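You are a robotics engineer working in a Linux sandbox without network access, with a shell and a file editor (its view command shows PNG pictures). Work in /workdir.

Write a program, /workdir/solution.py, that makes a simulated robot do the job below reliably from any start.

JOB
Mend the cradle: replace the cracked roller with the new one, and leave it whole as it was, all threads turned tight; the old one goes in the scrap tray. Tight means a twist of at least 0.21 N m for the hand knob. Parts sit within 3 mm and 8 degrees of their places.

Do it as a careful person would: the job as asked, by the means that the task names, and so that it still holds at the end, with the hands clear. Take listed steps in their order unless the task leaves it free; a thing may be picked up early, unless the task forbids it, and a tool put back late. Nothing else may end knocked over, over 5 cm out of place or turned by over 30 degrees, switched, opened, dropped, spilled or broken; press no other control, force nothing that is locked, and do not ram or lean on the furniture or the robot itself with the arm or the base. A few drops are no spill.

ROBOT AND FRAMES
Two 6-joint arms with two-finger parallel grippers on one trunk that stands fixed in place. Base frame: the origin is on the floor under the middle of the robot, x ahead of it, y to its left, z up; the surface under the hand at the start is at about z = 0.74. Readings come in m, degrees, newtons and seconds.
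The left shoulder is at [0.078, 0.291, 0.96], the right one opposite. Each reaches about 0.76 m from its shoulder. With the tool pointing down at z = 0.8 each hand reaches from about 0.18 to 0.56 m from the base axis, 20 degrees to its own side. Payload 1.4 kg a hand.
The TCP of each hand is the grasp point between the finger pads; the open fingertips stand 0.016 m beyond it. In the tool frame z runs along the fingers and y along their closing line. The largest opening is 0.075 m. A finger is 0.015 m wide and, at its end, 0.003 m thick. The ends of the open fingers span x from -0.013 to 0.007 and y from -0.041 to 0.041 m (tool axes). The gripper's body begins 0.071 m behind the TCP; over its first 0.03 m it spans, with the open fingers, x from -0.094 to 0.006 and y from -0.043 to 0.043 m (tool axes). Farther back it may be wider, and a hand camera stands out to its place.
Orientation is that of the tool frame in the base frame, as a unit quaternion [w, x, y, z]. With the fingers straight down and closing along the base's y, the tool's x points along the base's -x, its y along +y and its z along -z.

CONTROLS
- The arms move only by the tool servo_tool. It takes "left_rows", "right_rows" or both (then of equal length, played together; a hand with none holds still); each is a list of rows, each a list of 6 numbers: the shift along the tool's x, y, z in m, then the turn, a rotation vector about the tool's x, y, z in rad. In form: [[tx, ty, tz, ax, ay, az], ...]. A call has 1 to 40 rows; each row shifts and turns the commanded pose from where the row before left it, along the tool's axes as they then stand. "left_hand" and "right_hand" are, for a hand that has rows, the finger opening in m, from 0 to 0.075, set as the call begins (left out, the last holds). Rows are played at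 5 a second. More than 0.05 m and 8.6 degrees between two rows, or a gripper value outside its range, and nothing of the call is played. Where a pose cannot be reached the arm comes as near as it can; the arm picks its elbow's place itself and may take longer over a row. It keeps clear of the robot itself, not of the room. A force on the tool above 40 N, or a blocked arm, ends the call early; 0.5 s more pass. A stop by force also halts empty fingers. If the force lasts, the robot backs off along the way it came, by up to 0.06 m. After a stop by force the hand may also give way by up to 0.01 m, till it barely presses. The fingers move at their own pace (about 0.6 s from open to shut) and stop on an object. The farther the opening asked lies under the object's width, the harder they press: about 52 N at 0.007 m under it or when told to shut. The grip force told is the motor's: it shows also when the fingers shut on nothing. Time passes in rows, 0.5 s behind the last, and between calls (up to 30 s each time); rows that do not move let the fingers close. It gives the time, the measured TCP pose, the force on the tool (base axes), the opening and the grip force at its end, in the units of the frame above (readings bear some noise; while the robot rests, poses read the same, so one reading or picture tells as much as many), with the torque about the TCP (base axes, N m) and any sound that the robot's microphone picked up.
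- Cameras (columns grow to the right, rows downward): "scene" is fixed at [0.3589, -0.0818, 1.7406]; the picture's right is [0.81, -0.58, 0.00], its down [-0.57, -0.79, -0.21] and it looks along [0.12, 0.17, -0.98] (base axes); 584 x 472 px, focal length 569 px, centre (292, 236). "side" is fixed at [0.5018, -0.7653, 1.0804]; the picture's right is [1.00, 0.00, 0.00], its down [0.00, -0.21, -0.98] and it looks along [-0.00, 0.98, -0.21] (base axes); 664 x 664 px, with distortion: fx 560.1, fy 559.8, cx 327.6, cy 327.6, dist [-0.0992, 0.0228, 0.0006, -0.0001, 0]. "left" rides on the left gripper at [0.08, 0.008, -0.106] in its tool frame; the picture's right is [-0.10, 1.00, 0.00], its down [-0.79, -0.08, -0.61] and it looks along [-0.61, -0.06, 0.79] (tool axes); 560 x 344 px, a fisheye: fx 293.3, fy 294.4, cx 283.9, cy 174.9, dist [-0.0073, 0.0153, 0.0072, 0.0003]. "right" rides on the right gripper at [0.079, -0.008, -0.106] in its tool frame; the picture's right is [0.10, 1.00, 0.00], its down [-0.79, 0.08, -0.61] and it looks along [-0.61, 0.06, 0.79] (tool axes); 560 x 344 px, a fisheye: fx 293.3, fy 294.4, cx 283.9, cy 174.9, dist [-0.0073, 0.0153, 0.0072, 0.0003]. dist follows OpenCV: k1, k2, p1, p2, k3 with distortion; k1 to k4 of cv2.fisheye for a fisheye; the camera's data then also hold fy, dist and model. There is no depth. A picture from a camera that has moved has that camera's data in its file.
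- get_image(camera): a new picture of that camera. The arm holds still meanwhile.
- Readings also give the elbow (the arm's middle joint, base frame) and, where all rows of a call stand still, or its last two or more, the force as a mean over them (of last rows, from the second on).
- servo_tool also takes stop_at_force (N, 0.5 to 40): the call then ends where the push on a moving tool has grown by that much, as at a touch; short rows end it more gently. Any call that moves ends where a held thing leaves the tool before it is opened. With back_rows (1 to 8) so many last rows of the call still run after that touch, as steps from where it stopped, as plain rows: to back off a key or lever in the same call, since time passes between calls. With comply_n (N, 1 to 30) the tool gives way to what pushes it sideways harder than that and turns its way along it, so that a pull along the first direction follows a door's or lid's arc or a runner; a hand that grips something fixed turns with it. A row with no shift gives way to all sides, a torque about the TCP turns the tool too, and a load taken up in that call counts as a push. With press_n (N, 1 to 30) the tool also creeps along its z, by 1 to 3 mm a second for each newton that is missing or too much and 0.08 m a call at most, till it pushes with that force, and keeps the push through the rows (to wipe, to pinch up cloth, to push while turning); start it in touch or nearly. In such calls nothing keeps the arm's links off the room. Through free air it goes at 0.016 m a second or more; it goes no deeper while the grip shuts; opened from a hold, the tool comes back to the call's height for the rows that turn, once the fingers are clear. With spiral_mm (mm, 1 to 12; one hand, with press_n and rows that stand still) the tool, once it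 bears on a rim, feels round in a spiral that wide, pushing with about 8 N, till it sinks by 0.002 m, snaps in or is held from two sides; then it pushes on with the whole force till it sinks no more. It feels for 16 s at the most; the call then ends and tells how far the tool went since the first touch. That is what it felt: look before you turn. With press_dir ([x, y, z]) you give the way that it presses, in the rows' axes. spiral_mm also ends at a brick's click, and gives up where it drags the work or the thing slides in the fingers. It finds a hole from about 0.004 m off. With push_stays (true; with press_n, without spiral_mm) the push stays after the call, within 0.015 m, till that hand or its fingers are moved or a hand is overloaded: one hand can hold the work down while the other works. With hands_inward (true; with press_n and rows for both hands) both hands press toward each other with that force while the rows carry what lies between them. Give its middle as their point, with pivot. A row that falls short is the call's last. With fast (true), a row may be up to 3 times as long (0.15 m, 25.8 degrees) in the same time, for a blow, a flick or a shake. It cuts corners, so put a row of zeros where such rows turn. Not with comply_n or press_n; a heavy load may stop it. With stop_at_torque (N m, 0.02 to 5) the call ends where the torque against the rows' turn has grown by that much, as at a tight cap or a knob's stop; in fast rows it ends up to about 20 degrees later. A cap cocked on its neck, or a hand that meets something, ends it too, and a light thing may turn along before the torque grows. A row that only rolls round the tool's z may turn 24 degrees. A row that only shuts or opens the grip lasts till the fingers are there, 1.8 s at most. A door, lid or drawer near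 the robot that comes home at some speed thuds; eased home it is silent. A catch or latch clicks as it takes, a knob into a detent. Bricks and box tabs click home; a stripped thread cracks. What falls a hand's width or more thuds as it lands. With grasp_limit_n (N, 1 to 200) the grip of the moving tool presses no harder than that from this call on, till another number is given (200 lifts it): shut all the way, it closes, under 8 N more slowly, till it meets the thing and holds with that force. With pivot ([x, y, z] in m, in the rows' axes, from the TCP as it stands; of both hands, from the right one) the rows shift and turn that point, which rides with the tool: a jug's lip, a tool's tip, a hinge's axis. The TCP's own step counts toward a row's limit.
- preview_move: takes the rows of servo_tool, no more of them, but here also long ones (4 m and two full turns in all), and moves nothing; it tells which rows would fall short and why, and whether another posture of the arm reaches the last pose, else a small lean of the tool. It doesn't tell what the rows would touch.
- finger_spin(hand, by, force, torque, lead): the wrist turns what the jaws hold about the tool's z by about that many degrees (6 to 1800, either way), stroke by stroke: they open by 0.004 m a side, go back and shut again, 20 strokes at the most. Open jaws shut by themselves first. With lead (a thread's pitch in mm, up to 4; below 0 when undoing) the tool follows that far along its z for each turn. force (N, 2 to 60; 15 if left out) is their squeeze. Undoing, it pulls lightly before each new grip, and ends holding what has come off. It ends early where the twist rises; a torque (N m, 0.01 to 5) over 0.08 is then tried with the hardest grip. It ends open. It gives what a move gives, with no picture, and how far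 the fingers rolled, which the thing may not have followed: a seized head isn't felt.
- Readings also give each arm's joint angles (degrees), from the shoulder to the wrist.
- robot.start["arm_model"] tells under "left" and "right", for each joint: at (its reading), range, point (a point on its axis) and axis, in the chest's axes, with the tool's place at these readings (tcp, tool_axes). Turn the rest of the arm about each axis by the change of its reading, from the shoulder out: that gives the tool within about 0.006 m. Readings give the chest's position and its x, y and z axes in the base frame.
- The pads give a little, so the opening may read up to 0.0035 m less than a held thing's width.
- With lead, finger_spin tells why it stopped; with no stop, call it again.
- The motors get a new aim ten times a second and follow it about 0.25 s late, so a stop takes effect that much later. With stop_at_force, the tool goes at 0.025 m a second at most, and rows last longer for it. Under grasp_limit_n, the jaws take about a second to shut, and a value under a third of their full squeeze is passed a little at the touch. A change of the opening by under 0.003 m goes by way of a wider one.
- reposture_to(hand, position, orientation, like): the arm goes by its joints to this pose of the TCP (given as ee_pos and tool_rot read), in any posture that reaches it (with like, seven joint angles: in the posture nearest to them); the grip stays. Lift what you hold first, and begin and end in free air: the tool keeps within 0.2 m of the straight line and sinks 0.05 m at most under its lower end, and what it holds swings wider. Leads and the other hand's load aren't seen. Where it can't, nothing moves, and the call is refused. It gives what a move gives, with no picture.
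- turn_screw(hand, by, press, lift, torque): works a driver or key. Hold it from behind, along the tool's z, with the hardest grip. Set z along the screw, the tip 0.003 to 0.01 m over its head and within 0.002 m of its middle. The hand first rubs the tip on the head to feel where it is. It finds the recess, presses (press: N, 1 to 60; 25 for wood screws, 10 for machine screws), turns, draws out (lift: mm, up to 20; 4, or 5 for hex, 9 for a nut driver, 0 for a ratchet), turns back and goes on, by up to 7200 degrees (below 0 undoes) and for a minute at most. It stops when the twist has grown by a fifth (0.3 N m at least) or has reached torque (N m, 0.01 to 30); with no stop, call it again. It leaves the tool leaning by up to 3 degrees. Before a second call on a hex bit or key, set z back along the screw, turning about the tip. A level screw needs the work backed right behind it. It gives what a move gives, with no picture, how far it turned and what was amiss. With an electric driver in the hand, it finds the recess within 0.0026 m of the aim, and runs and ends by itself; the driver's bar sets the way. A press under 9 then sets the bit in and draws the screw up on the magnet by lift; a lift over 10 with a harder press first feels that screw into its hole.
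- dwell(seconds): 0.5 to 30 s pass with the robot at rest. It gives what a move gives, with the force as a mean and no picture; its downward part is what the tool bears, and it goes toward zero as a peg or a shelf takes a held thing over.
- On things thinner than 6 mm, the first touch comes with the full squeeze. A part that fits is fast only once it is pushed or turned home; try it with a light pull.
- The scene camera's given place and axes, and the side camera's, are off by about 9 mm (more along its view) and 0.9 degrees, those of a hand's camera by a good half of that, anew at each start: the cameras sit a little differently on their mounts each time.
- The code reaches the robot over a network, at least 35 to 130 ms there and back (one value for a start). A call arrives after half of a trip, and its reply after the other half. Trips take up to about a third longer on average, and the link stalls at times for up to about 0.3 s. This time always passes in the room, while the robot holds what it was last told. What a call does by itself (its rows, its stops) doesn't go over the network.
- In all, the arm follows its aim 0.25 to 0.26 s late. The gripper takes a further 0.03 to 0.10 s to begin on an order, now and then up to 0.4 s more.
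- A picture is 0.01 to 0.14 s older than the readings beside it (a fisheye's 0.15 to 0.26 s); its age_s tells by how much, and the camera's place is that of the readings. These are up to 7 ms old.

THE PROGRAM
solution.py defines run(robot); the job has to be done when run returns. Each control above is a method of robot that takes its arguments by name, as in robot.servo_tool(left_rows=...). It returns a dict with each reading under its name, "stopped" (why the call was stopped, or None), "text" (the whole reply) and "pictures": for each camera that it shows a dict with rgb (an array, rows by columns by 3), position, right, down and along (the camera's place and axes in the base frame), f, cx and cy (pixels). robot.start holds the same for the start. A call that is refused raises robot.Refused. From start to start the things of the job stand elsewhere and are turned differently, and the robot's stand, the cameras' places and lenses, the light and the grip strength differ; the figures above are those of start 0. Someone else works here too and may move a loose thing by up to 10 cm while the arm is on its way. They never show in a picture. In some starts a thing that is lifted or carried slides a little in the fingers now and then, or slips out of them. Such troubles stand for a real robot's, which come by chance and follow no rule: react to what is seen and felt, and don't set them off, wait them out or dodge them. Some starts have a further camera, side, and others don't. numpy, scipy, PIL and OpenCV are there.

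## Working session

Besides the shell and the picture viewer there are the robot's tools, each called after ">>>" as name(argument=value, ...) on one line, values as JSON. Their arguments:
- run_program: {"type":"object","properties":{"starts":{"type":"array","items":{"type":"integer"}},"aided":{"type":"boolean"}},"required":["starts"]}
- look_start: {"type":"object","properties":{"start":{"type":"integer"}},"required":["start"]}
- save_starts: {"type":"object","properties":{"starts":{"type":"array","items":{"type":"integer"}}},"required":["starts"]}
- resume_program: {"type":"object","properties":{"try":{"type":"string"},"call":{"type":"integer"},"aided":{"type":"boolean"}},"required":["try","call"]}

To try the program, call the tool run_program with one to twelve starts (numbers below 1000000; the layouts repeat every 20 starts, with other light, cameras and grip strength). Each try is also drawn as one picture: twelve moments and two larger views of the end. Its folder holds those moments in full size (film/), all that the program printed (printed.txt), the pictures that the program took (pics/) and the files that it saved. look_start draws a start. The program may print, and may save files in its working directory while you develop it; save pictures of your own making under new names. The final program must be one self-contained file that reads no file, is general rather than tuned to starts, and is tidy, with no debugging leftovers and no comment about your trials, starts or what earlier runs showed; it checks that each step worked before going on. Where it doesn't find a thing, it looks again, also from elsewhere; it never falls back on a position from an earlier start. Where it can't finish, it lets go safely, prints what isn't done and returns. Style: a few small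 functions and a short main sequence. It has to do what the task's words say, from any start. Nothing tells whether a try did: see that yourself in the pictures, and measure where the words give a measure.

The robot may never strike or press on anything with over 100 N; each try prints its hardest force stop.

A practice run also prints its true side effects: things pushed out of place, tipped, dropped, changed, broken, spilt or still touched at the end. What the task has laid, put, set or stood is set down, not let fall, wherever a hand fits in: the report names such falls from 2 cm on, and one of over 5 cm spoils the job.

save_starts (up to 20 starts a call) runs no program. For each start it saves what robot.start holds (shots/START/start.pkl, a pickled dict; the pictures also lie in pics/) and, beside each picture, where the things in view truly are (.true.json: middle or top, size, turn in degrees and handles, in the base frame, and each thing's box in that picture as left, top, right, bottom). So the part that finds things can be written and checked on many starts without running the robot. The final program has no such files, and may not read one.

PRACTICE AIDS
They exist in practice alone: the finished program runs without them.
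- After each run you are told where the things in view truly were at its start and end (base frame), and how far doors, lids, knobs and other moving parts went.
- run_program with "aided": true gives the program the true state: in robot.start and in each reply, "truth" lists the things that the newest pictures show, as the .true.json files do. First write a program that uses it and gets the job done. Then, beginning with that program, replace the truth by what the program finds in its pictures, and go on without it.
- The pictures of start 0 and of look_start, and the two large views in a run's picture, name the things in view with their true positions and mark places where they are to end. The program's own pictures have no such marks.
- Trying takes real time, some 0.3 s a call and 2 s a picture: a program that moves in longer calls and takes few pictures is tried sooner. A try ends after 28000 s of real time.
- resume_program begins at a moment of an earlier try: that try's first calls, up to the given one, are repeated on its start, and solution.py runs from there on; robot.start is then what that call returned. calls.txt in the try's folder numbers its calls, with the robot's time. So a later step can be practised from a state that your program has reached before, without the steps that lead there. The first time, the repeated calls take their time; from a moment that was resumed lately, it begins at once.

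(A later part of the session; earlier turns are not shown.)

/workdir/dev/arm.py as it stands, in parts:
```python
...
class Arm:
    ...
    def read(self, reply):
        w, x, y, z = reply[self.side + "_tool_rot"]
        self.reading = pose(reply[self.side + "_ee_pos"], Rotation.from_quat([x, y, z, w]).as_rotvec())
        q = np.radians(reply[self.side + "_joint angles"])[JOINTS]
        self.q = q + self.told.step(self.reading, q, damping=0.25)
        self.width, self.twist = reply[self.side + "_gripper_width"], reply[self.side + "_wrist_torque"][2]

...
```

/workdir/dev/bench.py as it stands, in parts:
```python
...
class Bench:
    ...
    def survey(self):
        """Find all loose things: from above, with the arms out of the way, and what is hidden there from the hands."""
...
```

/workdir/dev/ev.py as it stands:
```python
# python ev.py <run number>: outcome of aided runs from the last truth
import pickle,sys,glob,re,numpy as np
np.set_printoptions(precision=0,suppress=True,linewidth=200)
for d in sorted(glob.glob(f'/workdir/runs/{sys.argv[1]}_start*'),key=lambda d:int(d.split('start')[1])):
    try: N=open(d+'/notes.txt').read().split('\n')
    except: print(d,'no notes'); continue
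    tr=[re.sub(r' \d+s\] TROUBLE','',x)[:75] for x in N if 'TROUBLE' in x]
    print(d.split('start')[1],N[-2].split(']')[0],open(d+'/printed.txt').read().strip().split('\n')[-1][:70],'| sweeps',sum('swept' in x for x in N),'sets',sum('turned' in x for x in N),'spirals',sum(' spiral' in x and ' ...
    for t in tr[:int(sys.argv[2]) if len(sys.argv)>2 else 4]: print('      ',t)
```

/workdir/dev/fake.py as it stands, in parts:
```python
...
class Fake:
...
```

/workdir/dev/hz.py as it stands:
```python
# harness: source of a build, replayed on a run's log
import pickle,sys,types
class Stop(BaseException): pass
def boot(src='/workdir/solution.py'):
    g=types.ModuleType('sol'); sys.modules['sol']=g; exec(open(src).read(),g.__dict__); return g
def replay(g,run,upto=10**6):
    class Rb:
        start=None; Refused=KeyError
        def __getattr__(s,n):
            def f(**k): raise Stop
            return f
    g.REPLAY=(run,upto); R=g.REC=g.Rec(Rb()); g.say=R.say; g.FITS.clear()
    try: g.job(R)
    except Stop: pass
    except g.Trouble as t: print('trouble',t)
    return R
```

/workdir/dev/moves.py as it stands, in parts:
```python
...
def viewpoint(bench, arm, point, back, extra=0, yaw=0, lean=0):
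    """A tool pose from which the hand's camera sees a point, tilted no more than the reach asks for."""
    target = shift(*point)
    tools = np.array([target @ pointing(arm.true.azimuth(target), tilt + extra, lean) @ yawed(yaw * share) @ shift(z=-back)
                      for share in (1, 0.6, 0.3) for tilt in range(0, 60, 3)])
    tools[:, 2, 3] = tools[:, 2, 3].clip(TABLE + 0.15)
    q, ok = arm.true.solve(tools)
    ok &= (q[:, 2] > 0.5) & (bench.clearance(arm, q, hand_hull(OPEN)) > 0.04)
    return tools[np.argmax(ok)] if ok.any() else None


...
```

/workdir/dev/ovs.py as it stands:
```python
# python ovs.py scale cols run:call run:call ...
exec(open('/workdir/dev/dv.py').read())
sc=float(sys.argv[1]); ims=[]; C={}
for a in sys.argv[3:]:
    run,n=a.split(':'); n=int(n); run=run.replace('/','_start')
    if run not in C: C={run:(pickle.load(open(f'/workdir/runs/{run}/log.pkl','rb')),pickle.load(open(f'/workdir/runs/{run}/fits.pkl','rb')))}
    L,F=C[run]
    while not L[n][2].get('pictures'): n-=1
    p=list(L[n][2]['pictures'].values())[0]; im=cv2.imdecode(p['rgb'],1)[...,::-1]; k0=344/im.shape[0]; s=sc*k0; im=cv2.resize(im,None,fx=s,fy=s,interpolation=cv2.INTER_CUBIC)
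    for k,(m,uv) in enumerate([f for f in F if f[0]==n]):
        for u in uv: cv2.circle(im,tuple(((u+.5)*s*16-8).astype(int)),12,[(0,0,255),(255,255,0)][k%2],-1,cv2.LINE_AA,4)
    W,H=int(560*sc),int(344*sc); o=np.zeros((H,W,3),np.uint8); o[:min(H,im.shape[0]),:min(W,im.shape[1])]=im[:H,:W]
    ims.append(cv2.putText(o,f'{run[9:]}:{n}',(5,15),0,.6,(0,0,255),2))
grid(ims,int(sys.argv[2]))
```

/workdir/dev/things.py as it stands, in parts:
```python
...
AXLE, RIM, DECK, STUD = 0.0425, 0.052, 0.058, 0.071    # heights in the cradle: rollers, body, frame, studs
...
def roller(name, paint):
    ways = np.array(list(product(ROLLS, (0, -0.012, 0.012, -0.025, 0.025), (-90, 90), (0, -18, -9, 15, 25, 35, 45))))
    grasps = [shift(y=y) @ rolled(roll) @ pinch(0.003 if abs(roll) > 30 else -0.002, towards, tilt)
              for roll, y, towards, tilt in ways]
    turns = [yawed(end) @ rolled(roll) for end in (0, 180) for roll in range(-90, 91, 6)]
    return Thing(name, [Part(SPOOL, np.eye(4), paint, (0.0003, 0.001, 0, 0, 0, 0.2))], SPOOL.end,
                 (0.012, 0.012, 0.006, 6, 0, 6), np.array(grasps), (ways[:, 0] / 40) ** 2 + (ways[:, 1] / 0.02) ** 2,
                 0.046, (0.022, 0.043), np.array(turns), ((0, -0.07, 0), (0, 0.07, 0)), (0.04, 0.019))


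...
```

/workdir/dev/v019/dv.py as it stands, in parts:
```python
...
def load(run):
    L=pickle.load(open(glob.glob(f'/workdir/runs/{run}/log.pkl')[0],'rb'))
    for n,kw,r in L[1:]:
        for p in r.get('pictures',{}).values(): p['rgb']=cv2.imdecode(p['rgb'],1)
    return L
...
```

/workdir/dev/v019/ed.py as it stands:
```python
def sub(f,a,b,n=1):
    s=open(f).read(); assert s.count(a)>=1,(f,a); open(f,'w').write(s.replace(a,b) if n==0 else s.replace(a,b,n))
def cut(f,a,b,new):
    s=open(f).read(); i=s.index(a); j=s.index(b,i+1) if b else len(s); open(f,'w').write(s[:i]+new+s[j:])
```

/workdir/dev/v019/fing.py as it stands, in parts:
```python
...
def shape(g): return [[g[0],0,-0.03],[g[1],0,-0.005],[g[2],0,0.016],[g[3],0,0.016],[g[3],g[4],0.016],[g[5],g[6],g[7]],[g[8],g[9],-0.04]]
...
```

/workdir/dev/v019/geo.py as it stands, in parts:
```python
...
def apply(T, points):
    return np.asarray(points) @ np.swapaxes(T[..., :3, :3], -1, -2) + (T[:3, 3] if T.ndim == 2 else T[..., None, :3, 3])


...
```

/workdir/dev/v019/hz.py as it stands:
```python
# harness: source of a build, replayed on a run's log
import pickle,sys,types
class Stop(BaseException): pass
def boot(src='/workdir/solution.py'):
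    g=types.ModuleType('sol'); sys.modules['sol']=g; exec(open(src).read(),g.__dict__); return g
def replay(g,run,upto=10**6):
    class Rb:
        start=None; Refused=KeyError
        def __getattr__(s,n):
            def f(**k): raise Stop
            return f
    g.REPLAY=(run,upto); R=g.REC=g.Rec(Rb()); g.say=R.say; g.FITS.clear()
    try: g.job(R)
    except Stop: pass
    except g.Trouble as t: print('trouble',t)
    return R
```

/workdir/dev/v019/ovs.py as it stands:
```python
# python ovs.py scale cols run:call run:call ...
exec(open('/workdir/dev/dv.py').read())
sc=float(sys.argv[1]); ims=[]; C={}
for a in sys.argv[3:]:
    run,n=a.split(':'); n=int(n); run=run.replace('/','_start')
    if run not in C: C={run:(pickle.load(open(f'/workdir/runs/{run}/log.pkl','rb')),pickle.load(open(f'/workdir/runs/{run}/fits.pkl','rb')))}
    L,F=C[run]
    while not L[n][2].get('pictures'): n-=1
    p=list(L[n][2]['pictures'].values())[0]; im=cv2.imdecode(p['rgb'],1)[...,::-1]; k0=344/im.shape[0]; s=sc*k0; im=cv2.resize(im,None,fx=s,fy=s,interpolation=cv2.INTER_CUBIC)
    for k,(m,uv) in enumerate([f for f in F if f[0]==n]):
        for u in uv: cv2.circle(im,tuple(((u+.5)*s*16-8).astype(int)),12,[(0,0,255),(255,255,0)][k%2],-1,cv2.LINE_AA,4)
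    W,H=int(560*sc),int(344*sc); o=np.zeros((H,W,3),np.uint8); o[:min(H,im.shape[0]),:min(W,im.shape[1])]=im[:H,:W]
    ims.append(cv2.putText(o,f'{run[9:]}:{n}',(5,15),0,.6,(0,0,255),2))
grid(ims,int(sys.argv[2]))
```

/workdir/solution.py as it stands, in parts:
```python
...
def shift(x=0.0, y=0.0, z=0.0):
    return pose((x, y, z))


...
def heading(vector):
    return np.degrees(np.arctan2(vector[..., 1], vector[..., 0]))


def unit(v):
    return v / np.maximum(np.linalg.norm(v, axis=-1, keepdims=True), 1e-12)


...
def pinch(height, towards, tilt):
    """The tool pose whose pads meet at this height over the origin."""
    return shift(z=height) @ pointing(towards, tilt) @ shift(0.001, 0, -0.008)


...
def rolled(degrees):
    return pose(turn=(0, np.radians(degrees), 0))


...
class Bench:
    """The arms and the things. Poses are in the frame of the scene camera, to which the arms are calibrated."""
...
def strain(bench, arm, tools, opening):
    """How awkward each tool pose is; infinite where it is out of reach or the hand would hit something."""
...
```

>>> run_program(starts=[0,2,3,8,9,11,13,4,5,6,10,15], aided=true)

```text
start 0: the program ran to its end; ended at 2038 s after 1070 calls; force stops 0; side effects: none; picture: runs/020_start0/film.png
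truly, at the start (base frame, m): roller cradle middle [0.475, 0.062, 0.775], turned -28.0 degrees; roller middle [0.426, 0.088, 0.782], turned -28.0 degrees; roller middle [0.745, -0.065, 0.764], turned -24.0 degrees; roller middle [0.524, 0.035, 0.782], turned -28.0 degrees; keeper frame middle [0.475, 0.062, 0.807], turned -28.0 degrees; hand knob middle [0.385, 0.11, 0.806], turned -28.0 degrees; hand knob middle [0.565, 0.013, 0.806], turned -28.0 degrees; cracked roller middle [0.475, 0.062, 0.782], turned -28.0 degrees; turn scrap top [0.322, 0.246, 0.744], turned -60.0 degrees; scrap tray middle [0.322, 0.246, 0.757], turned -60.0 degrees
truly, at the end (base frame, m): roller cradle middle [0.475, 0.061, 0.775], turned -28.0 degrees; roller middle [0.425, 0.088, 0.782], turned -28.0 degrees; roller middle [0.475, 0.062, 0.782], turned -28.0 degrees; roller middle [0.524, 0.035, 0.782], turned -28.0 degrees; keeper frame middle [0.476, 0.061, 0.807], turned -29.0 degrees; hand knob middle [0.386, 0.11, 0.806], turned 28.0 degrees; hand knob middle [0.565, 0.013, 0.806], turned 0.0 degrees; cracked roller middle [0.32, 0.249, 0.768], turned 120.0 degrees; turn scrap top [0.322, 0.246, 0.744], turned -60.0 degrees; scrap tray middle [0.322, 0.246, 0.757], turned -60.0 degrees
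Trouble: the fingers are not on the new roller
Trouble: the cracked roller is not where it was
The cradle is mended.

start 2: the program ran to its end; ended at 1646 s after 814 calls; force stops 0; side effects: none; picture: runs/020_start2/film.png
truly, at the start (base frame, m): roller cradle middle [0.443, -0.042, 0.775], turned -1.0 degrees; roller middle [0.387, -0.041, 0.782], turned -1.0 degrees; roller middle [0.742, -0.207, 0.767], turned -145.0 degrees; roller middle [0.499, -0.043, 0.782], turned -1.0 degrees; keeper frame middle [0.443, -0.042, 0.807], turned -1.0 degrees; hand knob middle [0.341, -0.04, 0.806], turned -1.0 degrees; hand knob middle [0.545, -0.044, 0.806], turned -1.0 degrees; cracked roller middle [0.443, -0.042, 0.782], turned -1.0 degrees; turn scrap top [0.301, 0.195, 0.744], turned -51.0 degrees; scrap tray middle [0.301, 0.195, 0.757], turned -51.0 degrees; roller leaflet middle [0.674, 0.199, 0.873], turned -34.0 degrees
truly, at the end (base frame, m): roller cradle middle [0.443, -0.042, 0.775], turned -1.0 degrees; roller middle [0.387, -0.041, 0.782], turned -1.0 degrees; roller middle [0.443, -0.043, 0.782], turned -1.0 degrees; roller middle [0.499, -0.043, 0.782], turned -1.0 degrees; keeper frame middle [0.442, -0.043, 0.807], turned -1.0 degrees; hand knob middle [0.341, -0.04, 0.806], turned -12.0 degrees; hand knob middle [0.545, -0.044, 0.806], turned -74.0 degrees; cracked roller middle [0.299, 0.185, 0.768], turned -52.0 degrees; turn scrap top [0.301, 0.195, 0.744], turned -51.0 degrees
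Trouble: the keeper frame is not where it was
The cradle is mended.

start 3: the program ran to its end; ended at 2256 s after 1331 calls; force stops 0; side effects: none; picture: runs/020_start3/film.png
truly, at the start (base frame, m): roller cradle middle [0.498, 0.052, 0.775], turned -7.0 degrees; roller middle [0.442, 0.059, 0.782], turned -7.0 degrees; roller middle [0.755, -0.112, 0.767], turned 85.0 degrees; roller middle [0.553, 0.045, 0.782], turned -7.0 degrees; keeper frame middle [0.498, 0.052, 0.807], turned -7.0 degrees; hand knob middle [0.396, 0.065, 0.806], turned -7.0 degrees; hand knob middle [0.599, 0.039, 0.806], turned -7.0 degrees; cracked roller middle [0.498, 0.052, 0.782], turned -7.0 degrees; turn scrap top [0.23, 0.396, 0.744], turned -67.0 degrees; scrap tray middle [0.23, 0.396, 0.757], turned -67.0 degrees; spares tray middle [0.677, -0.129, 0.746], turned -30.0 degrees
truly, at the end (base frame, m): 
Trouble: the left arm stopped in row 10 (left hand): the held thing left the tool; the commanded pose is now the measured one
Trouble: the keeper frame is not where it was
Trouble: a hand knob does not go onto its stud
Trouble: the left arm stopped in row 13 (left hand): the held thing left the tool; the commanded pose is now the measured one
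Trouble: the fingers are not on the hand knob
Trouble: the fingers are not on the hand knob
Trouble: a hand knob does not go onto its stud
Not done: set the first knob on; tighten the first knob; tighten the second knob; look the work over

start 8: the program ran to its end; ended at 1249 s after 571 calls; force stops 3, the hardest at 41 N; side effects: none; picture: runs/020_start8/film.png
truly, at the start (base frame, m): roller cradle middle [0.479, 0.087, 0.775], turned -34.0 degrees; roller middle [0.433, 0.118, 0.782], turned -34.0 degrees; roller middle [0.644, -0.086, 0.764], turned 77.0 degrees; roller middle [0.526, 0.055, 0.782], turned -34.0 degrees; keeper frame middle [0.479, 0.087, 0.807], turned -34.0 degrees; hand knob middle [0.395, 0.144, 0.806], turned -34.0 degrees; hand knob middle [0.564, 0.03, 0.806], turned -34.0 degrees; cracked roller middle [0.479, 0.087, 0.782], turned -34.0 degrees; turn scrap top [0.26, 0.225, 0.744], turned -39.0 degrees; scrap tray middle [0.26, 0.225, 0.757], turned -39.0 degrees; roller leaflet middle [0.732, 0.175, 0.873], turned -50.0 degrees
truly, at the end (base frame, m): roller cradle middle [0.48, 0.087, 0.775], turned -34.0 degrees; roller middle [0.434, 0.118, 0.782], turned -34.0 degrees; roller middle [0.481, 0.087, 0.782], turned 146.0 degrees; roller middle [0.525, 0.055, 0.782], turned 146.0 degrees; keeper frame middle [0.481, 0.086, 0.807], turned -34.0 degrees; hand knob middle [0.319, 0.115, 0.748], turned -73.0 degrees; hand knob middle [0.458, -0.097, 0.748], turned 20.0 degrees; cracked roller middle [0.269, 0.219, 0.768], turned 142.0 degrees; turn scrap top [0.26, 0.225, 0.744], turned -39.0 degrees; scrap tray middle [0.26, 0.225, 0.757], turned -39.0 degrees
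Trouble: the fingers are not on the hand knob
Trouble: the left arm stopped in row 8 (left hand): the force on the tool passed its limit at 40 N (the readings are from after the stop); the commanded pose is now the measured one
Trouble: the left arm stopped in row 8 (left hand): the force on the tool passed its limit at 41 N (the readings are from after the stop); the commanded pose is now the measured one
Trouble: something is in the way of the left hand
Trouble: the left arm stopped in row 6 (left hand): the force on the tool passed its limit at 41 N (the readings are from after the stop); the commanded pose is now the measured one
Not done: set the second knob on; set the first knob on; tighten the first knob; tighten the second knob; look the work over

start 9: the program ran to its end; ended at 1188 s after 570 calls; force stops 0; side effects: none; picture: runs/020_start9/film.png
truly, at the start (base frame, m): roller cradle middle [0.504, 0.057, 0.775], turned -24.0 degrees; roller middle [0.453, 0.08, 0.782], turned -24.0 degrees; roller middle [0.746, -0.235, 0.767], turned -168.0 degrees; roller middle [0.556, 0.035, 0.782], turned -24.0 degrees; keeper frame middle [0.504, 0.057, 0.807], turned -24.0 degrees; hand knob middle [0.411, 0.098, 0.806], turned -24.0 degrees; hand knob middle [0.598, 0.016, 0.806], turned -24.0 degrees; cracked roller middle [0.504, 0.057, 0.782], turned -24.0 degrees; turn scrap top [0.269, 0.165, 0.744], turned -51.0 degrees; scrap tray middle [0.269, 0.165, 0.757], turned -51.0 degrees
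truly, at the end (base frame, m): roller cradle middle [0.504, 0.057, 0.775], turned -24.0 degrees; roller middle [0.452, 0.08, 0.782], turned -24.0 degrees; roller middle [0.504, 0.058, 0.782], turned -24.0 degrees; roller middle [0.555, 0.035, 0.782], turned -24.0 degrees; keeper frame middle [0.354, 0.502, 0.755], turned 60.0 degrees; hand knob middle [0.303, 0.026, 0.748], turned -56.0 degrees; hand knob middle [0.565, -0.119, 0.748], turned -84.0 degrees; cracked roller middle [0.279, 0.171, 0.768], turned -51.0 degrees; turn scrap top [0.269, 0.164, 0.744], turned -51.0 degrees
Trouble: the cracked roller is not where it was
Trouble: the keeper frame is not where it was
Trouble: the keeper frame is not where it was
Trouble: the keeper frame is not where it was
Trouble: the keeper frame is not where it was
Trouble: the keeper frame is not where it was
Not done: put the frame back; set the second knob on; set the first knob on; tighten the first knob; tighten the second knob; look the work over

start 11: the program ran to its end; ended at 1149 s after 514 calls; force stops 1, the hardest at 40 N; side effects: none; picture: runs/020_start11/film.png
truly, at the start (base frame, m): roller cradle middle [0.505, 0.021, 0.775], turned -11.0 degrees; roller middle [0.45, 0.032, 0.782], turned -11.0 degrees; roller middle [0.6, -0.257, 0.767], turned 83.0 degrees; roller middle [0.56, 0.011, 0.782], turned -11.0 degrees; keeper frame middle [0.505, 0.021, 0.807], turned -11.0 degrees; hand knob middle [0.405, 0.04, 0.806], turned -11.0 degrees; hand knob middle [0.605, 0.002, 0.806], turned -11.0 degrees; cracked roller middle [0.505, 0.021, 0.782], turned -11.0 degrees; turn scrap top [0.275, 0.192, 0.744], turned -23.0 degrees; scrap tray middle [0.275, 0.192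, 0.757], turned -23.0 degrees; roller leaflet middle [0.638, 0.278, 0.873], turned -44.0 degrees
truly, at the end (base frame, m): roller cradle middle [0.498, 0.014, 0.775], turned -15.0 degrees; roller middle [0.443, 0.028, 0.782], turned -15.0 degrees; roller middle [0.6, -0.257, 0.767], turned 83.0 degrees; roller middle [0.551, -0.001, 0.782], turned -15.0 degrees; keeper frame middle [0.354, 0.534, 0.755], turned 60.0 degrees; hand knob middle [0.304, 0.02, 0.748], turned 141.0 degrees; hand knob middle [0.569, -0.143, 0.748], turned -50.0 degrees; cracked roller middle [0.496, 0.007, 0.8], turned -10.0 degrees; turn scrap top [0.275, 0.192, 0.744], turned -23.0 degrees
Trouble: the right arm stopped in row 5 (right hand): the force on the tool passed its limit at 40 N (the readings are from after the stop); the commanded pose is now the measured one
Trouble: the cracked roller has slid in the fingers
Trouble: the right arm stopped in row 5 (right hand): the held thing left the tool; the commanded pose is now the measured one
Trouble: the cracked roller is not where it was
Trouble: the cracked roller is not where it was
Trouble: the cracked roller is not where it was
Not done: lay the cracked roller in the scrap tray; put the new roller in; put the frame back; set the second knob on; set the first knob on; tighten the first knob; tighten the second knob; look the work over

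start 13: the program ran to its end; ended at 1455 s after 781 calls; force stops 0; side effects: none; picture: runs/020_start13/film.png
truly, at the start (base frame, m): roller cradle middle [0.511, 0.034, 0.775], turned -38.0 degrees; roller middle [0.467, 0.069, 0.782], turned -38.0 degrees; roller middle [0.657, -0.123, 0.764], turned 1.0 degrees; roller middle [0.555, 0.0, 0.782], turned -38.0 degrees; keeper frame middle [0.511, 0.034, 0.807], turned -38.0 degrees; hand knob middle [0.431, 0.098, 0.806], turned -38.0 degrees; hand knob middle [0.591, -0.029, 0.806], turned -38.0 degrees; cracked roller middle [0.511, 0.034, 0.782], turned -38.0 degrees; turn scrap top [0.3, 0.205, 0.744], turned -31.0 degrees; scrap tray middle [0.3, 0.205, 0.757], turned -31.0 degrees
truly, at the end (base frame, m): roller cradle middle [0.511, 0.034, 0.775], turned -38.0 degrees; roller middle [0.468, 0.069, 0.782], turned -38.0 degrees; roller middle [0.512, 0.035, 0.782], turned -38.0 degrees; roller middle [0.555, 0.0, 0.782], turned -39.0 degrees; keeper frame middle [0.51, 0.034, 0.807], turned -38.0 degrees; hand knob middle [0.431, 0.098, 0.813], turned -58.0 degrees; hand knob middle [0.476, 0.037, 0.763], turned 57.0 degrees; cracked roller middle [0.3, 0.207, 0.768], turned -31.0 degrees; turn scrap top [0.3, 0.205, 0.744], turned -31.0 degrees; scrap tray middle [0.3, 0.205, 0.757], turned -31.0 degrees
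Trouble: something is in the way of the left hand
Trouble: the hand knob has slid in the fingers
Trouble: no hand can put the hand knob aside
Trouble: no hand can put the hand knob aside
Trouble: no hand can put the hand knob aside
Trouble: no hand can put the hand knob aside
Not done: set the first knob on; tighten the first knob; tighten the second knob; look the work over

start 4: the program ran to its end; ended at 1592 s after 837 calls; force stops 0; side effects: none; picture: runs/020_start4/film.png
truly, at the start (base frame, m): roller cradle middle [0.427, 0.111, 0.775], turned -33.0 degrees; roller middle [0.38, 0.141, 0.782], turned -33.0 degrees; roller middle [0.629, -0.034, 0.764], turned 48.0 degrees; roller middle [0.474, 0.08, 0.782], turned -33.0 degrees; keeper frame middle [0.427, 0.111, 0.807], turned -33.0 degrees; hand knob middle [0.341, 0.166, 0.806], turned -33.0 degrees; hand knob middle [0.512, 0.055, 0.806], turned -33.0 degrees; cracked roller middle [0.427, 0.111, 0.782], turned -33.0 degrees; turn scrap top [0.233, 0.237, 0.744], turned -28.0 degrees; scrap tray middle [0.233, 0.237, 0.757], turned -28.0 degrees; roller leaflet middle [0.702, 0.176, 0.873], turned -42.0 degrees
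truly, at the end (base frame, m): roller cradle middle [0.427, 0.11, 0.775], turned -33.0 degrees; roller middle [0.38, 0.141, 0.782], turned -33.0 degrees; roller middle [0.427, 0.111, 0.782], turned 147.0 degrees; roller middle [0.474, 0.081, 0.782], turned -33.0 degrees; keeper frame middle [0.427, 0.11, 0.807], turned -32.0 degrees; hand knob middle [0.342, 0.166, 0.806], turned -42.0 degrees; hand knob middle [0.513, 0.055, 0.806], turned -7.0 degrees; cracked roller middle [0.239, 0.235, 0.768], turned 152.0 degrees; turn scrap top [0.233, 0.236, 0.744], turned -28.0 degrees; scrap tray middle [0.233, 0.236, 0.757], turned -28.0 degrees
The cradle is mended.

start 5: the program ran to its end; ended at 134 s after 54 calls; force stops 0; side effects: none; picture: runs/020_start5/film.png
truly, at the start (base frame, m): roller cradle middle [0.489, 0.133, 0.775], turned -72.0 degrees; roller middle [0.472, 0.186, 0.782], turned -72.0 degrees; roller middle [0.748, -0.184, 0.767], turned 99.0 degrees; roller middle [0.507, 0.08, 0.782], turned -72.0 degrees; keeper frame middle [0.489, 0.133, 0.807], turned -72.0 degrees; hand knob middle [0.458, 0.23, 0.806], turned -72.0 degrees; hand knob middle [0.521, 0.036, 0.806], turned -72.0 degrees; cracked roller middle [0.489, 0.133, 0.782], turned -72.0 degrees; turn scrap top [0.283, 0.277, 0.744], turned -17.0 degrees; scrap tray middle [0.283, 0.277, 0.757], turned -17.0 degrees; roller leaflet middle [0.71, 0.303, 0.873], turned -37.0 degrees
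truly, at the end (base frame, m): roller cradle middle [0.489, 0.133, 0.775], turned -72.0 degrees; roller middle [0.472, 0.186, 0.782], turned -72.0 degrees; roller middle [0.748, -0.184, 0.767], turned 99.0 degrees; roller middle [0.507, 0.08, 0.782], turned -72.0 degrees; keeper frame middle [0.489, 0.133, 0.807], turned -72.0 degrees; hand knob middle [0.458, 0.23, 0.806], turned -72.0 degrees; hand knob middle [0.521, 0.036, 0.806], turned -72.0 degrees; cracked roller middle [0.489, 0.133, 0.782], turned -72.0 degrees; turn scrap top [0.283, 0.277, 0.744], turned -17.0 degrees; scrap tray middle [0.283, 0.277, 0.757], turned -17.0 degrees
Trouble: no hand can reach the new roller
Trouble: no hand can reach the new roller
Trouble: no hand can reach the new roller
Trouble: no hand can reach the new roller
Trouble: no hand can reach the new roller
Not done: lay the new roller ready; unscrew the first knob; unscrew the second knob; lift the frame off; lay the cracked roller in the scrap tray; put the new roller in; put the frame back; set the second knob on; set the first knob on; tighten the first knob; tighten the second knob; look the work over

start 6: the program ran to its end; ended at 1419 s after 783 calls; force stops 0; side effects: none; picture: runs/020_start6/film.png
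truly, at the start (base frame, m): roller cradle middle [0.428, -0.221, 0.775], turned -72.0 degrees; roller middle [0.41, -0.168, 0.782], turned -72.0 degrees; roller middle [0.329, -0.448, 0.764], turned 102.0 degrees; roller middle [0.445, -0.274, 0.782], turned -72.0 degrees; keeper frame middle [0.428, -0.221, 0.807], turned -72.0 degrees; hand knob middle [0.396, -0.124, 0.806], turned -72.0 degrees; hand knob middle [0.459, -0.318, 0.806], turned -72.0 degrees; cracked roller middle [0.428, -0.221, 0.782], turned -72.0 degrees; turn scrap top [0.307, 0.029, 0.744], turned -112.0 degrees; scrap tray middle [0.307, 0.029, 0.757], turned -112.0 degrees; spares tray middle [0.376, -0.648, 0.746], turned -103.0 degrees; roller leaflet middle [0.683, -0.301, 0.873], turned -87.0 degrees
truly, at the end (base frame, m): roller cradle middle [0.428, -0.221, 0.775], turned -72.0 degrees; roller middle [0.41, -0.167, 0.782], turned -72.0 degrees; roller middle [0.429, -0.22, 0.782], turned 108.0 degrees; roller middle [0.445, -0.273, 0.782], turned -72.0 degrees; keeper frame middle [0.428, -0.22, 0.807], turned -72.0 degrees; hand knob middle [0.396, -0.123, 0.806], turned 5.0 degrees; hand knob middle [0.459, -0.318, 0.806], turned 92.0 degrees; cracked roller middle [0.313, 0.032, 0.768], turned 68.0 degrees; turn scrap top [0.307, 0.029, 0.744], turned -112.0 degrees; spares tray middle [0.376, -0.648, 0.746], turned -103.0 degrees
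Trouble: the right arm stopped in row 7 (right hand): the held thing left the tool; the commanded pose is now the measured one
The cradle is mended.

start 10: the program ran to its end; ended at 115 s after 39 calls; force stops 0; side effects: none; picture: runs/020_start10/film.png
truly, at the start (base frame, m): roller cradle middle [0.287, -0.238, 0.775], turned -95.0 degrees; roller middle [0.292, -0.182, 0.782], turned -95.0 degrees; roller middle [0.327, -0.528, 0.768], turned 0.0 degrees; roller middle [0.283, -0.293, 0.782], turned -95.0 degrees; keeper frame middle [0.287, -0.238, 0.807], turned -95.0 degrees; hand knob middle [0.296, -0.136, 0.806], turned -95.0 degrees; hand knob middle [0.279, -0.339, 0.806], turned -95.0 degrees; cracked roller middle [0.287, -0.238, 0.782], turned -95.0 degrees; turn scrap top [0.357, 0.102, 0.744], turned -102.0 degrees; scrap tray middle [0.357, 0.102, 0.757], turned -102.0 degrees; spares tray middle [0.353, -0.564, 0.746], turned -84.0 degrees; roller leaflet middle [0.645, -0.156, 0.873], turned -71.0 degrees
truly, at the end (base frame, m): roller cradle middle [0.287, -0.238, 0.775], turned -95.0 degrees; roller middle [0.292, -0.182, 0.782], turned -95.0 degrees; roller middle [0.327, -0.528, 0.768], turned 0.0 degrees; roller middle [0.283, -0.293, 0.782], turned -95.0 degrees; keeper frame middle [0.287, -0.238, 0.807], turned -95.0 degrees; hand knob middle [0.296, -0.136, 0.806], turned -95.0 degrees; hand knob middle [0.279, -0.339, 0.806], turned -95.0 degrees; cracked roller middle [0.287, -0.238, 0.782], turned -95.0 degrees; turn scrap top [0.357, 0.102, 0.744], turned -102.0 degrees; spares tray middle [0.353, -0.564, 0.746], turned -84.0 degrees
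Trouble: no hand can put the keeper frame aside
Trouble: no hand can put the keeper frame aside
Trouble: no hand can put the keeper frame aside
Trouble: no hand can put the keeper frame aside
Trouble: no hand can put the keeper frame aside
Not done: lay the new roller ready; unscrew the first knob; unscrew the second knob; lift the frame off; lay the cracked roller in the scrap tray; put the new roller in; put the frame back; set the second knob on; set the first knob on; tighten the first knob; tighten the second knob; look the work over

start 15: the program ran to its end; ended at 801 s after 376 calls; force stops 0; side effects: none; picture: runs/020_start15/film.png
truly, at the start (base frame, m): roller cradle middle [0.438, -0.057, 0.775], turned -60.0 degrees; roller middle [0.41, -0.008, 0.782], turned -60.0 degrees; roller middle [0.56, -0.209, 0.767], turned -65.0 degrees; roller middle [0.466, -0.105, 0.782], turned -60.0 degrees; keeper frame middle [0.438, -0.057, 0.807], turned -60.0 degrees; hand knob middle [0.388, 0.032, 0.806], turned -60.0 degrees; hand knob middle [0.488, -0.145, 0.806], turned -60.0 degrees; cracked roller middle [0.438, -0.057, 0.782], turned -60.0 degrees; turn scrap top [0.331, 0.179, 0.744], turned -31.0 degrees; scrap tray middle [0.331, 0.179, 0.757], turned -31.0 degrees; spares tray middle [0.636, -0.158, 0.746], turned -52.0 degrees; roller leaflet middle [0.642, 0.236, 0.873], turned -39.0 degrees
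truly, at the end (base frame, m): roller cradle middle [0.438, -0.057, 0.775], turned -60.0 degrees; roller middle [0.409, -0.008, 0.782], turned -60.0 degrees; roller middle [0.56, -0.209, 0.767], turned -65.0 degrees; roller middle [0.465, -0.105, 0.782], turned -60.0 degrees; keeper frame middle [0.704, -0.334, 0.755], turned -135.0 degrees; hand knob middle [0.479, 0.147, 0.748], turned -173.0 degrees; hand knob middle [0.26, 0.019, 0.748], turned 84.0 degrees; cracked roller middle [0.431, -0.052, 0.8], turned -64.0 degrees; turn scrap top [0.331, 0.179, 0.744], turned -31.0 degrees
Trouble: the left arm stopped in row 9 (left hand): the held thing left the tool; the commanded pose is now the measured one
Trouble: the cracked roller is not where it was
Trouble: the cracked roller is not where it was
Trouble: something is in the way of the left hand
Trouble: something is in the way of the left hand
Not done: lay the cracked roller in the scrap tray; put the new roller in; put the frame back; set the second knob on; set the first knob on; tighten the first knob; tighten the second knob; look the work over
```

```bash
cd /workdir/dev; python ev.py 020 8; cat > nn.sh <<'E'
#!/bin/bash
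# nn.sh run/start from to [pattern to drop]
awk -F'[][ ]' -v a=$2 -v b=$3 '($2>=a && $2<=b)' /workdir/runs/${1/\//_start}/notes.txt | grep -v -E "${4:-land|sink|travel| cal |stroke |STOP|arrived|risen}" | sed -e 's/ [0-9]*s\] */] /' -e 's/  */ /g' | cut -c1-${5:-150}
E
chmod +x nn.sh
```

```text
0 [1070 2038s The cradle is mended. | sweeps 1 sets 2 spirals 3 hovers 7
       [58 the fingers are not on the new roller
       [531 the cracked roller is not where it was
2 [814 1646s The cradle is mended. | sweeps 1 sets 2 spirals 1 hovers 4
       [400 the keeper frame is not where it was
3 [1330 2247s Not done: set the first knob on; tighten the first knob; tighten the s | sweeps 11 sets 11 spirals 0 hovers 13
       [554 the left arm stopped in row 10 (left hand): the held thing left the to
       [602 the keeper frame is not where it was
       [1011 a hand knob does not go onto its stud
       [1057 the left arm stopped in row 13 (left hand): the held thing left the t
       [1073 the fingers are not on the hand knob
       [1089 the fingers are not on the hand knob
       [1302 a hand knob does not go onto its stud
4 [837 1592s The cradle is mended. | sweeps 2 sets 2 spirals 1 hovers 4
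5 [54 123s Not done: lay the new roller ready; unscrew the first knob; unscrew th | sweeps 0 sets 0 spirals 0 hovers 0
       [48 no hand can reach the new roller
       [51 no hand can reach the new roller
       [52 no hand can reach the new roller
       [53 no hand can reach the new roller
       [54 no hand can reach the new roller
6 [783 1419s The cradle is mended. | sweeps 0 sets 2 spirals 1 hovers 5
       [329 the right arm stopped in row 7 (right hand): the held thing left the t
8 [570 1241s Not done: set the second knob on; set the first knob on; tighten the f | sweeps 0 sets 0 spirals 2 hovers 2
       [511 the fingers are not on the hand knob
       [529 the left arm stopped in row 8 (left hand): the force on the tool passe
       [544 the left arm stopped in row 8 (left hand): the force on the tool passe
       [552 something is in the way of the left hand
       [569 the left arm stopped in row 6 (left hand): the force on the tool passe
9 [569 1184s Not done: put the frame back; set the second knob on; set the first kn | sweeps 0 sets 0 spirals 0 hovers 1
       [496 the cracked roller is not where it was
       [544 the keeper frame is not where it was
       [550 the keeper frame is not where it was
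       [556 the keeper frame is not where it was
       [562 the keeper frame is not where it was
       [568 the keeper frame is not where it was
10 [39 107s Not done: lay the new roller ready; unscrew the first knob; unscrew th | sweeps 0 sets 0 spirals 0 hovers 0
       [33 no hand can put the keeper frame aside
       [36 no hand can put the keeper frame aside
       [37 no hand can put the keeper frame aside
       [38 no hand can put the keeper frame aside
       [39 no hand can put the keeper frame aside
11 [513 1141s Not done: lay the cracked roller in the scrap tray; put the new roller | sweeps 0 sets 0 spirals 0 hovers 0
       [130 the right arm stopped in row 5 (right hand): the force on the tool pas
       [484 the cracked roller has slid in the fingers
       [492 the right arm stopped in row 5 (right hand): the held thing left the t
       [500 the cracked roller is not where it was
       [506 the cracked roller is not where it was
       [512 the cracked roller is not where it was
13 [780 1448s Not done: set the first knob on; tighten the first knob; tighten the s | sweeps 1 sets 1 spirals 1 hovers 4
       [448 something is in the way of the left hand
       [685 the hand knob has slid in the fingers
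       [698 no hand can put the hand knob aside
       [716 no hand can put the hand knob aside
       [737 no hand can put the hand knob aside
       [754 no hand can put the hand knob aside
15 [374 790s Not done: lay the cracked roller in the scrap tray; put the new roller | sweeps 0 sets 0 spirals 0 hovers 0
       [324 the left arm stopped in row 9 (left hand): the held thing left the too
       [334 the cracked roller is not where it was
       [342 the cracked roller is not where it was
       [357 something is in the way of the left hand
       [373 something is in the way of the left hand
```

```bash
cd /workdir/dev; ./nn.sh 020/5 0 51; echo; ./nn.sh 020/10 0 36; cat hz.py | head -30
```

```text
[0] STEP get_ready
[3] find cradle 0.03 1.74 z 0 | truth-me [ 9. -13.] yaw -0 foot 0.740 tilt 0
[3] find scrap tray 0.03 1.41 z 0 | truth-me [ 13. -15.] yaw -1 foot 0.740 tilt 0
[3] find new roller 0.03 1.79 z 24 | truth-me [ 3. -12.] yaw -1 foot 0.737 tilt 5
[26] calib left 6 1.7 [ 0.71 -0.09 -0.12 -1.83 -0.17 -0.47] [-3.65 8.72 0.02]
[48] calib right 6 3.0 [-0.48 -0.93 1.09 0.87 -0.38 0.03] [-13.74 7.65 0.56]
[48] STEP draw_tray_out
[48] STEP lay_out
[48] plan put the keeper frame aside 2.1
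[48] direct inf
[48] TROUBLE no hand can reach the new roller
[48] STEP lay_out
[51] find cradle 0.03 1.73 z 0 | truth-me [ 9. -13.] yaw -0 foot 0.740 tilt 0
[51] find scrap tray 0.03 1.41 z 0 | truth-me [ 13. -15.] yaw -1 foot 0.740 tilt 0
[51] find new roller 0.03 1.83 z 24 | truth-me [ 3. -12.] yaw -1 foot 0.737 tilt 5
[51] plan put the keeper frame aside 2.3
[51] direct inf
[51] TROUBLE no hand can reach the new roller
[51] STEP lay_out

[0] STEP get_ready
[3] find cradle 0.03 1.82 z 0 | truth-me [-11. 6.] yaw -0 foot 0.740 tilt 0
[3] find scrap tray 0.03 1.65 z 0 
[3] find new roller 0.03 1.76 z 24 | truth-me [-12. 11.] yaw -0 foot 0.744 tilt 0
[21] calib left 5 1.4 [ 0.43 -1.2 -0.46 -3.36 -0.8 -1.67] [19.12 -2.19 3.56]
[33] STEP draw_tray_out
[33] STEP lay_out
[33] TROUBLE no hand can put the keeper frame aside
[33] STEP lay_out
[36] find cradle 0.03 1.83 z 0 | truth-me [-11. 6.] yaw -0 foot 0.740 tilt 0
[36] find scrap tray 0.03 1.65 z 0 
[36] find new roller 0.03 1.76 z 24 | truth-me [-12. 11.] yaw -0 foot 0.744 tilt 0
[36] TROUBLE no hand can put the keeper frame aside
[36] STEP lay_out
# harness: source of a build, replayed on a run's log
import pickle,sys,types
class Stop(BaseException): pass
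def boot(src='/workdir/solution.py'):
    g=types.ModuleType('sol'); sys.modules['sol']=g; exec(open(src).read(),g.__dict__); return g
def replay(g,run,upto=10**6):
    class Rb:
        start=None; Refused=KeyError
        def __getattr__(s,n):
            def f(**k): raise Stop
            return f
    g.REPLAY=(run,upto); R=g.REC=g.Rec(Rb()); g.say=R.say; g.FITS.clear()
    try: g.job(R)
    except Stop: pass
    except g.Trouble as t: print('trouble',t)
    return R
```

```bash
cd /workdir/dev; cat > hb.py <<'E'
# bench state of a run at a call, with the run's own code
from hz import *
import numpy as np,os
os.chdir('/tmp')
def state(run,upto):
    run=run.replace('/','_start')
    g=boot(f'/workdir/runs/{run}/solution.py'); B=[]
    init=g.Bench.__init__
    def new(s,r): init(s,r); B.append(s)
    g.Bench.__init__=new
    replay(g,run,upto); return g,B[0]
E
cat > t1.py <<'E'
from hb import *
g,b=state('020/5',48); globals().update({k:v for k,v in g.__dict__.items() if not k.startswith('__')})
arm=b.hands[1]; P=b.new.pose; print(P[:3,3],heading(P[:,1]),np.linalg.norm((P[:3,3]-arm.true.points[0])[:2]))
print(np.degrees(arm.true.limits)); 
out=unit((P[:3,3]-arm.true.points[0])*[1,1,0])
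for tilt in (45,50,53,56,60):
  for y in (0.025,0.035,0.045):
    best=None
    for d in np.arange(-0.03,0.08,0.002):
        G=np.array([shift(*out*d)@P@shift(y=s*y)@rolled(r)@pinch(-0.002,t,tilt) for s in(1,-1) for t in (90,-90) for r in (0,15,-15)])
        c=strain(b,arm,G,0.046)
        if np.isfinite(c).any(): best=(d*1000,c.min())
    print(tilt,y,best)
E
python t1.py; python - <<'E'
import cv2
a=cv2.imread('/workdir/runs/020_start5/pics/'+sorted(f for f in __import__('os').listdir('/workdir/runs/020_start5/pics') if f.endswith('scene.png'))[0]); b=cv2.imread('/workdir/runs/020_start10/pics/'+sorted(f for f in __import__('os').listdir('/workdir/runs/020_start10/pics') if f.endswith('scene.png'))[1])
h=min(a.shape[0],b.shape[0]); cv2.imwrite('/workdir/v/a.png',cv2.hconcat([a[:h],b[:h]]))
E
```

```text
Trouble: no hand can reach the new roller
[ 0.75 -0.17  0.76] -169.7631235528702 0.6972436779144267
[[-143.99  -83.99   23.    -83.99    6.01 -113.99]
 [ 168.99  113.99  170.99   83.99  173.99  113.99]]
45 0.025 (np.float64(-3.999999999999976), np.float64(10.28515625))
45 0.035 (np.float64(6.000000000000033), np.float64(10.28515625))
45 0.045 (np.float64(16.000000000000043), np.float64(10.28515625))
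50 0.025 (np.float64(12.000000000000039), np.float64(8.178076067379966))
50 0.035 (np.float64(22.000000000000046), np.float64(8.176720178651816))
50 0.045 (np.float64(32.00000000000006), np.float64(8.175374356425388))
53 0.025 (np.float64(22.000000000000046), np.float64(9.057282929243899))
53 0.035 (np.float64(32.00000000000006), np.float64(9.055739888448853))
53 0.045 (np.float64(42.000000000000064), np.float64(9.054208396154843))
56 0.025 (np.float64(32.00000000000006), np.float64(11.856954960216296))
56 0.035 (np.float64(42.000000000000064), np.float64(11.856954960216296))
56 0.045 (np.float64(52.00000000000007), np.float64(11.856954960216296))
60 0.025 None
60 0.035 None
60 0.045 None
```

View /workdir/v/a.png

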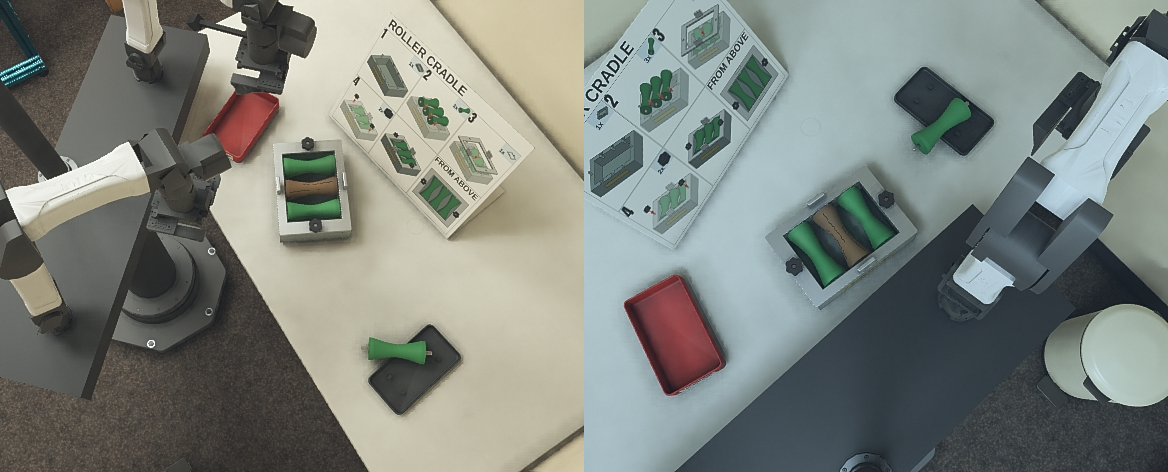

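```bash
cd /workdir/dev; python - <<'E'
from ed import *
sub('things.py','(0, -18, -9, 15, 25, 35, 45)','(0, -18, -9, 15, 25, 35, 44, 49, 54)')
sub('moves.py','for tilt in range(0, 60, 3)])','for tilt in [*range(0, 60, 3), *range(-3, -40, -3)]])')
E
./mk.sh; cat > t2.py <<'E'
import sys,os
exec(open('/workdir/dev/fake.py').read().split("if __name__")[0])
S=pickle.load(open('/workdir/dev/parked.pkl','rb')); os.chdir('/tmp')
def job(robot):
    b=Bench(robot); b.survey(); out=[]
    for arm in b.arms:
        d=np.linalg.norm((b.cradle.at[:3,3]-arm.told.points[0])[:2])
        V=[viewpoint(b,arm,apply(b.cradle.at,[x,0,DECK]),*way) for x,*way in ((0, 0.13, 5, 0, 0), (0, 0.1, 0, 0, -15), (0.06, 0.11, 0, 45, 0), (-0.05, 0.08, 10, 70, 0),(0, 0.1, 25, 0, 15), (-0.05, 0.09, 10, -70, 0), (0.05, 0.14, 15, -40, 10), (0, 0.16, 15, 35, -10))]
        out+=['%.2f'%d,''.join('.x'[v is not None] for v in V)]
    print(i,*out,end=' | ')
for i in range(20):
    F=Fake(i)
    if i in S: F.start['pictures']['scene']=S[i][0]
    run(F)
E
python t2.py; echo; ./nn.sh 020/9 486 552
```

```text
0 0.49 xxxxxxxx 0.55 xxxxxxxx | 1 0.45 xxxxxxxx 0.57 xxxxxxxx | 2 0.50 xxxxxxxx 0.46 xxxxxxxx | 3 0.51 xxxxxxxx 0.56 xxxxxxxx | 4 0.41 xxxxxxxx 0.55 xxxxxxxx | 5 0.45 xxxxxxxx 0.61 xxxxxxxx | 6 0.64 xxxxxxxx 0.39 xxxxxxxx | 7 0.77 xxx.x.xx 0.40 xxxxxxxx | 8 0.47 xxxxxxxx 0.57 xxxxxxxx | 9 0.51 xxxxxxxx 0.55 xxxxxxxx | 10 0.59 xxx...xx 0.24 xxxxxxxx | 11 0.52 xxxxxxxx 0.55 xxxxxxxx | 12 0.51 xxxxxxxx 0.55 xxxxxxxx | 13 0.54 xxxxxxxx 0.57 xxxxxxxx | 14 0.63 xxxxxxxx 0.31 xxxxxxxx | 15 0.49 xxxxxxxx 0.44 xxxxxxxx | 16 0.78 x.xxxxxx 0.38 xxxxxxxx | 17 0.57 xxxxxxxx 0.49 xxxxxxxx | 18 0.49 xxxxxxxx 0.58 xxxxxxxx | 19 0.66 xxxxxxxx 0.32 xxxxxxxx | 
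[491] laid cracked roller dz 2.1 | truth-me [ 7. 20.] yaw -0 foot 0.739 tilt 11
[496] look cracked roller 0.35 17 [ 0.2 0.63 0.4 0.33 -0.41 -0.32]
[496] TROUBLE the cracked roller is not where it was
[496] STEP scrap_old_roller
[499] find cradle 0.03 1.78 z 0 | truth-me [ 4. 20.] yaw -1 foot 0.740 tilt 0
[499] find scrap tray 0.03 1.36 z 0 
[499] find cracked roller 0.03 1.81 z 23 | truth-me [ 7. 20.] yaw 0 foot 0.739 tilt 11
[499] find new roller 0.03 1.79 z 24 | truth-me [ 1. 22.] yaw 1 foot 0.734 tilt 14
[499] find keeper frame 0.03 1.12 z 0 | truth-me [ 7. 21.] yaw -1 foot 0.740 tilt 0
[499] find hand knob 0.03 1.85 z 0 | truth-me [ 2. 21.] yaw 6 foot 0.740 tilt 0
[499] find hand knob 0.03 1.33 z 0 | truth-me [ 5. 22.] yaw 4 foot 0.740 tilt 0
[499] STEP put_back
[499] plan carry the new roller to its place 5.0
[499] take new roller right [-6.58 4.29 7.3 ] tool z [ 0.68 -0.3 -0.67] | truth-me [ 1. 22.] yaw 1 foot 0.734 tilt 14
[504] look new roller 0.86 92 [-2.16 0.92 2.11 3.03 0.59 0.37]
[508] look new roller 0.83 100 [-0.37 1.16 -0.58 -0. -0.01 0.14]
[510] width 0.03 | truth-me [ 4. 20.] yaw 0 foot 0.734 tilt 14
[516] hand new roller 0.93 57 [-0.16 0.04 -0.42 0.06 -0.01 0.06]
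[516] lifted | truth-me [ 3. 20.] yaw 1 foot 0.763 tilt 14
[516] plan put the new roller there 0.9
[519] hand new roller 0.72 57 [ 0.01 0.08 -0.08 0.09 0.04 0.11]
[519] look cradle 0.95 330 [ 1.02 2.87 1.74 0.28 -0.75 -0.15]
[523] hand new roller 0.71 56 [-0. 0.06 -0.08 -0.16 -0.04 -0.04]
[523] look cradle 0.97 349 [-0.72 -0.83 -0.88 -0.09 0.19 -0.05]
[528] hand new roller 0.93 57 [ 0.03 -0.07 -0.06 0.25 0.01 0.08]
[528] look cradle 0.89 387 [-0.69 0.26 -0.03 -0.01 0.12 0.04]
[530] above [ 0.74 0.36 18.95 -0.05 -0.27 -0.03] true [-0.5 -1.3 17.5] yaw -1 tilt 62
[537] hand new roller 0.72 32 [ 0.3 0.09 -0.25 -0.03 0.09 0.05]
[537] look cradle 0.83 428 [-1.1 0.44 -0.78 -0.07 0.14 0.05]
[537] down [0.29 1.62] true [-0.9 -0.4 -0.5] yaw 0 tilt 62
[540] put [ 0.4 -0.9 -0.5] yaw 0 tilt 75
[540] STEP put_back
[540] plan carry the keeper frame to its place 1.1
[540] take keeper frame left [ 3.17 -74. 29.91] tool z [ 0.13 0.24 -0.96] | truth-me [ 7. 21.] yaw -1 foot 0.740 tilt 0
[544] look keeper frame 0.41 343 [-0.29 -1.9 -2.38 0.31 0.65 4.89]
[544] TROUBLE the keeper frame is not where it was
[544] STEP put_back
[547] find cradle 0.03 1.78 z 0 | truth-me [ 4. 20.] yaw -1 foot 0.740 tilt 0
[547] find scrap tray 0.03 1.38 z 0 
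[547] find cracked roller 0.03 1.83 z 23 | truth-me [ 7. 20.] yaw 0 foot 0.739 tilt 11
[547] find keeper frame 0.03 1.13 z 0 | truth-me [ 6. 21.] yaw -1 foot 0.740 tilt 0
[547] find hand knob 0.03 1.80 z 0 | truth-me [ 2. 21.] yaw -83 foot 0.740 tilt 0
[547] find hand knob 0.03 1.12 z 0 | truth-me [ 2. 22.] yaw -86 foot 0.740 tilt 0
[547] plan carry the keeper frame to its place 1.1
[547] take keeper frame left [ 3.17 -74. 29.91] tool z [ 0.13 0.24 -0.96] | truth-me [ 6. 21.] yaw -1 foot 0.740 tilt 0
[550] look keeper frame 0.44 341 [-1.61 -1.3 -0.84 -0.01 0.42 5.81]
[550] TROUBLE the keeper frame is not where it was
[550] STEP put_back
```

```bash
cd /workdir/dev; grep -h "look keeper frame" ../runs/020_*/notes.txt ../runs/016_*/notes.txt | awk '{printf "%s/%s ", $6,$7}'; echo; ./nn.sh 020/9 425 450 | grep -E "frame"; ./nn.sh 020/2 395 402 | grep frame; ./nn.sh 020/3 596 604 | grep frame; python ovs.py 1 3 020/9:496 020/9:544 020/9:550 020/2:400 020/3:602 020/0:531
```

```text
0.86/336 0.86/326 0.86/318 0.86/352 0.90/318 0.88/334 0.90/323 0.90/337 0.86/374 0.87/351 0.38/376 0.82/326 0.84/371 0.62/383 0.38/395 0.63/340 0.57/351 0.86/390 0.88/382 0.86/366 0.88/291 0.90/283 0.88/288 0.86/310 0.84/311 0.86/307 0.78/362 0.41/343 0.44/341 0.42/344 0.43/343 0.43/346 0.81/368 0.82/368 0.84/335 0.80/362 0.81/352 0.82/373 0.84/404 0.86/386 0.89/408 0.90/368 0.16/383 0.71/401 0.76/396 0.83/346 0.77/357 0.84/316 0.86/307 
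[433] plan put the keeper frame aside 5.1
[433] take keeper frame left [ 3.17 -74. 29.91] tool z [ 0.24 -0.11 -0.96] | truth-me [ 5. 19.] yaw -1 foot 0.792 tilt 0
[446] hand keeper frame 0.60 243 [-1.61 -0.46 1.25 0.26 -2.28 0.14]
[446] plan put the keeper frame aside 4.6
[397] look keeper frame 0.87 351 [-1.1 0.16 1.36 -0.28 -0.21 0.16]
[400] look keeper frame 0.38 376 [ 4.04 2.81 -1.01 0.1 -0.31 0.09]
[400] TROUBLE the keeper frame is not where it was
[598] plan carry the keeper frame to its place 0.6
[598] take keeper frame left [ 2.1 -74. 30.28] tool z [ 0.07 0.12 -0.99] | truth-me [-6. 5.] yaw 0 foot 0.740 tilt 0
[602] look keeper frame 0.38 395 [-4.11 3.46 -2.43 1.22 0.87 0.51]
[602] TROUBLE the keeper frame is not where it was
```

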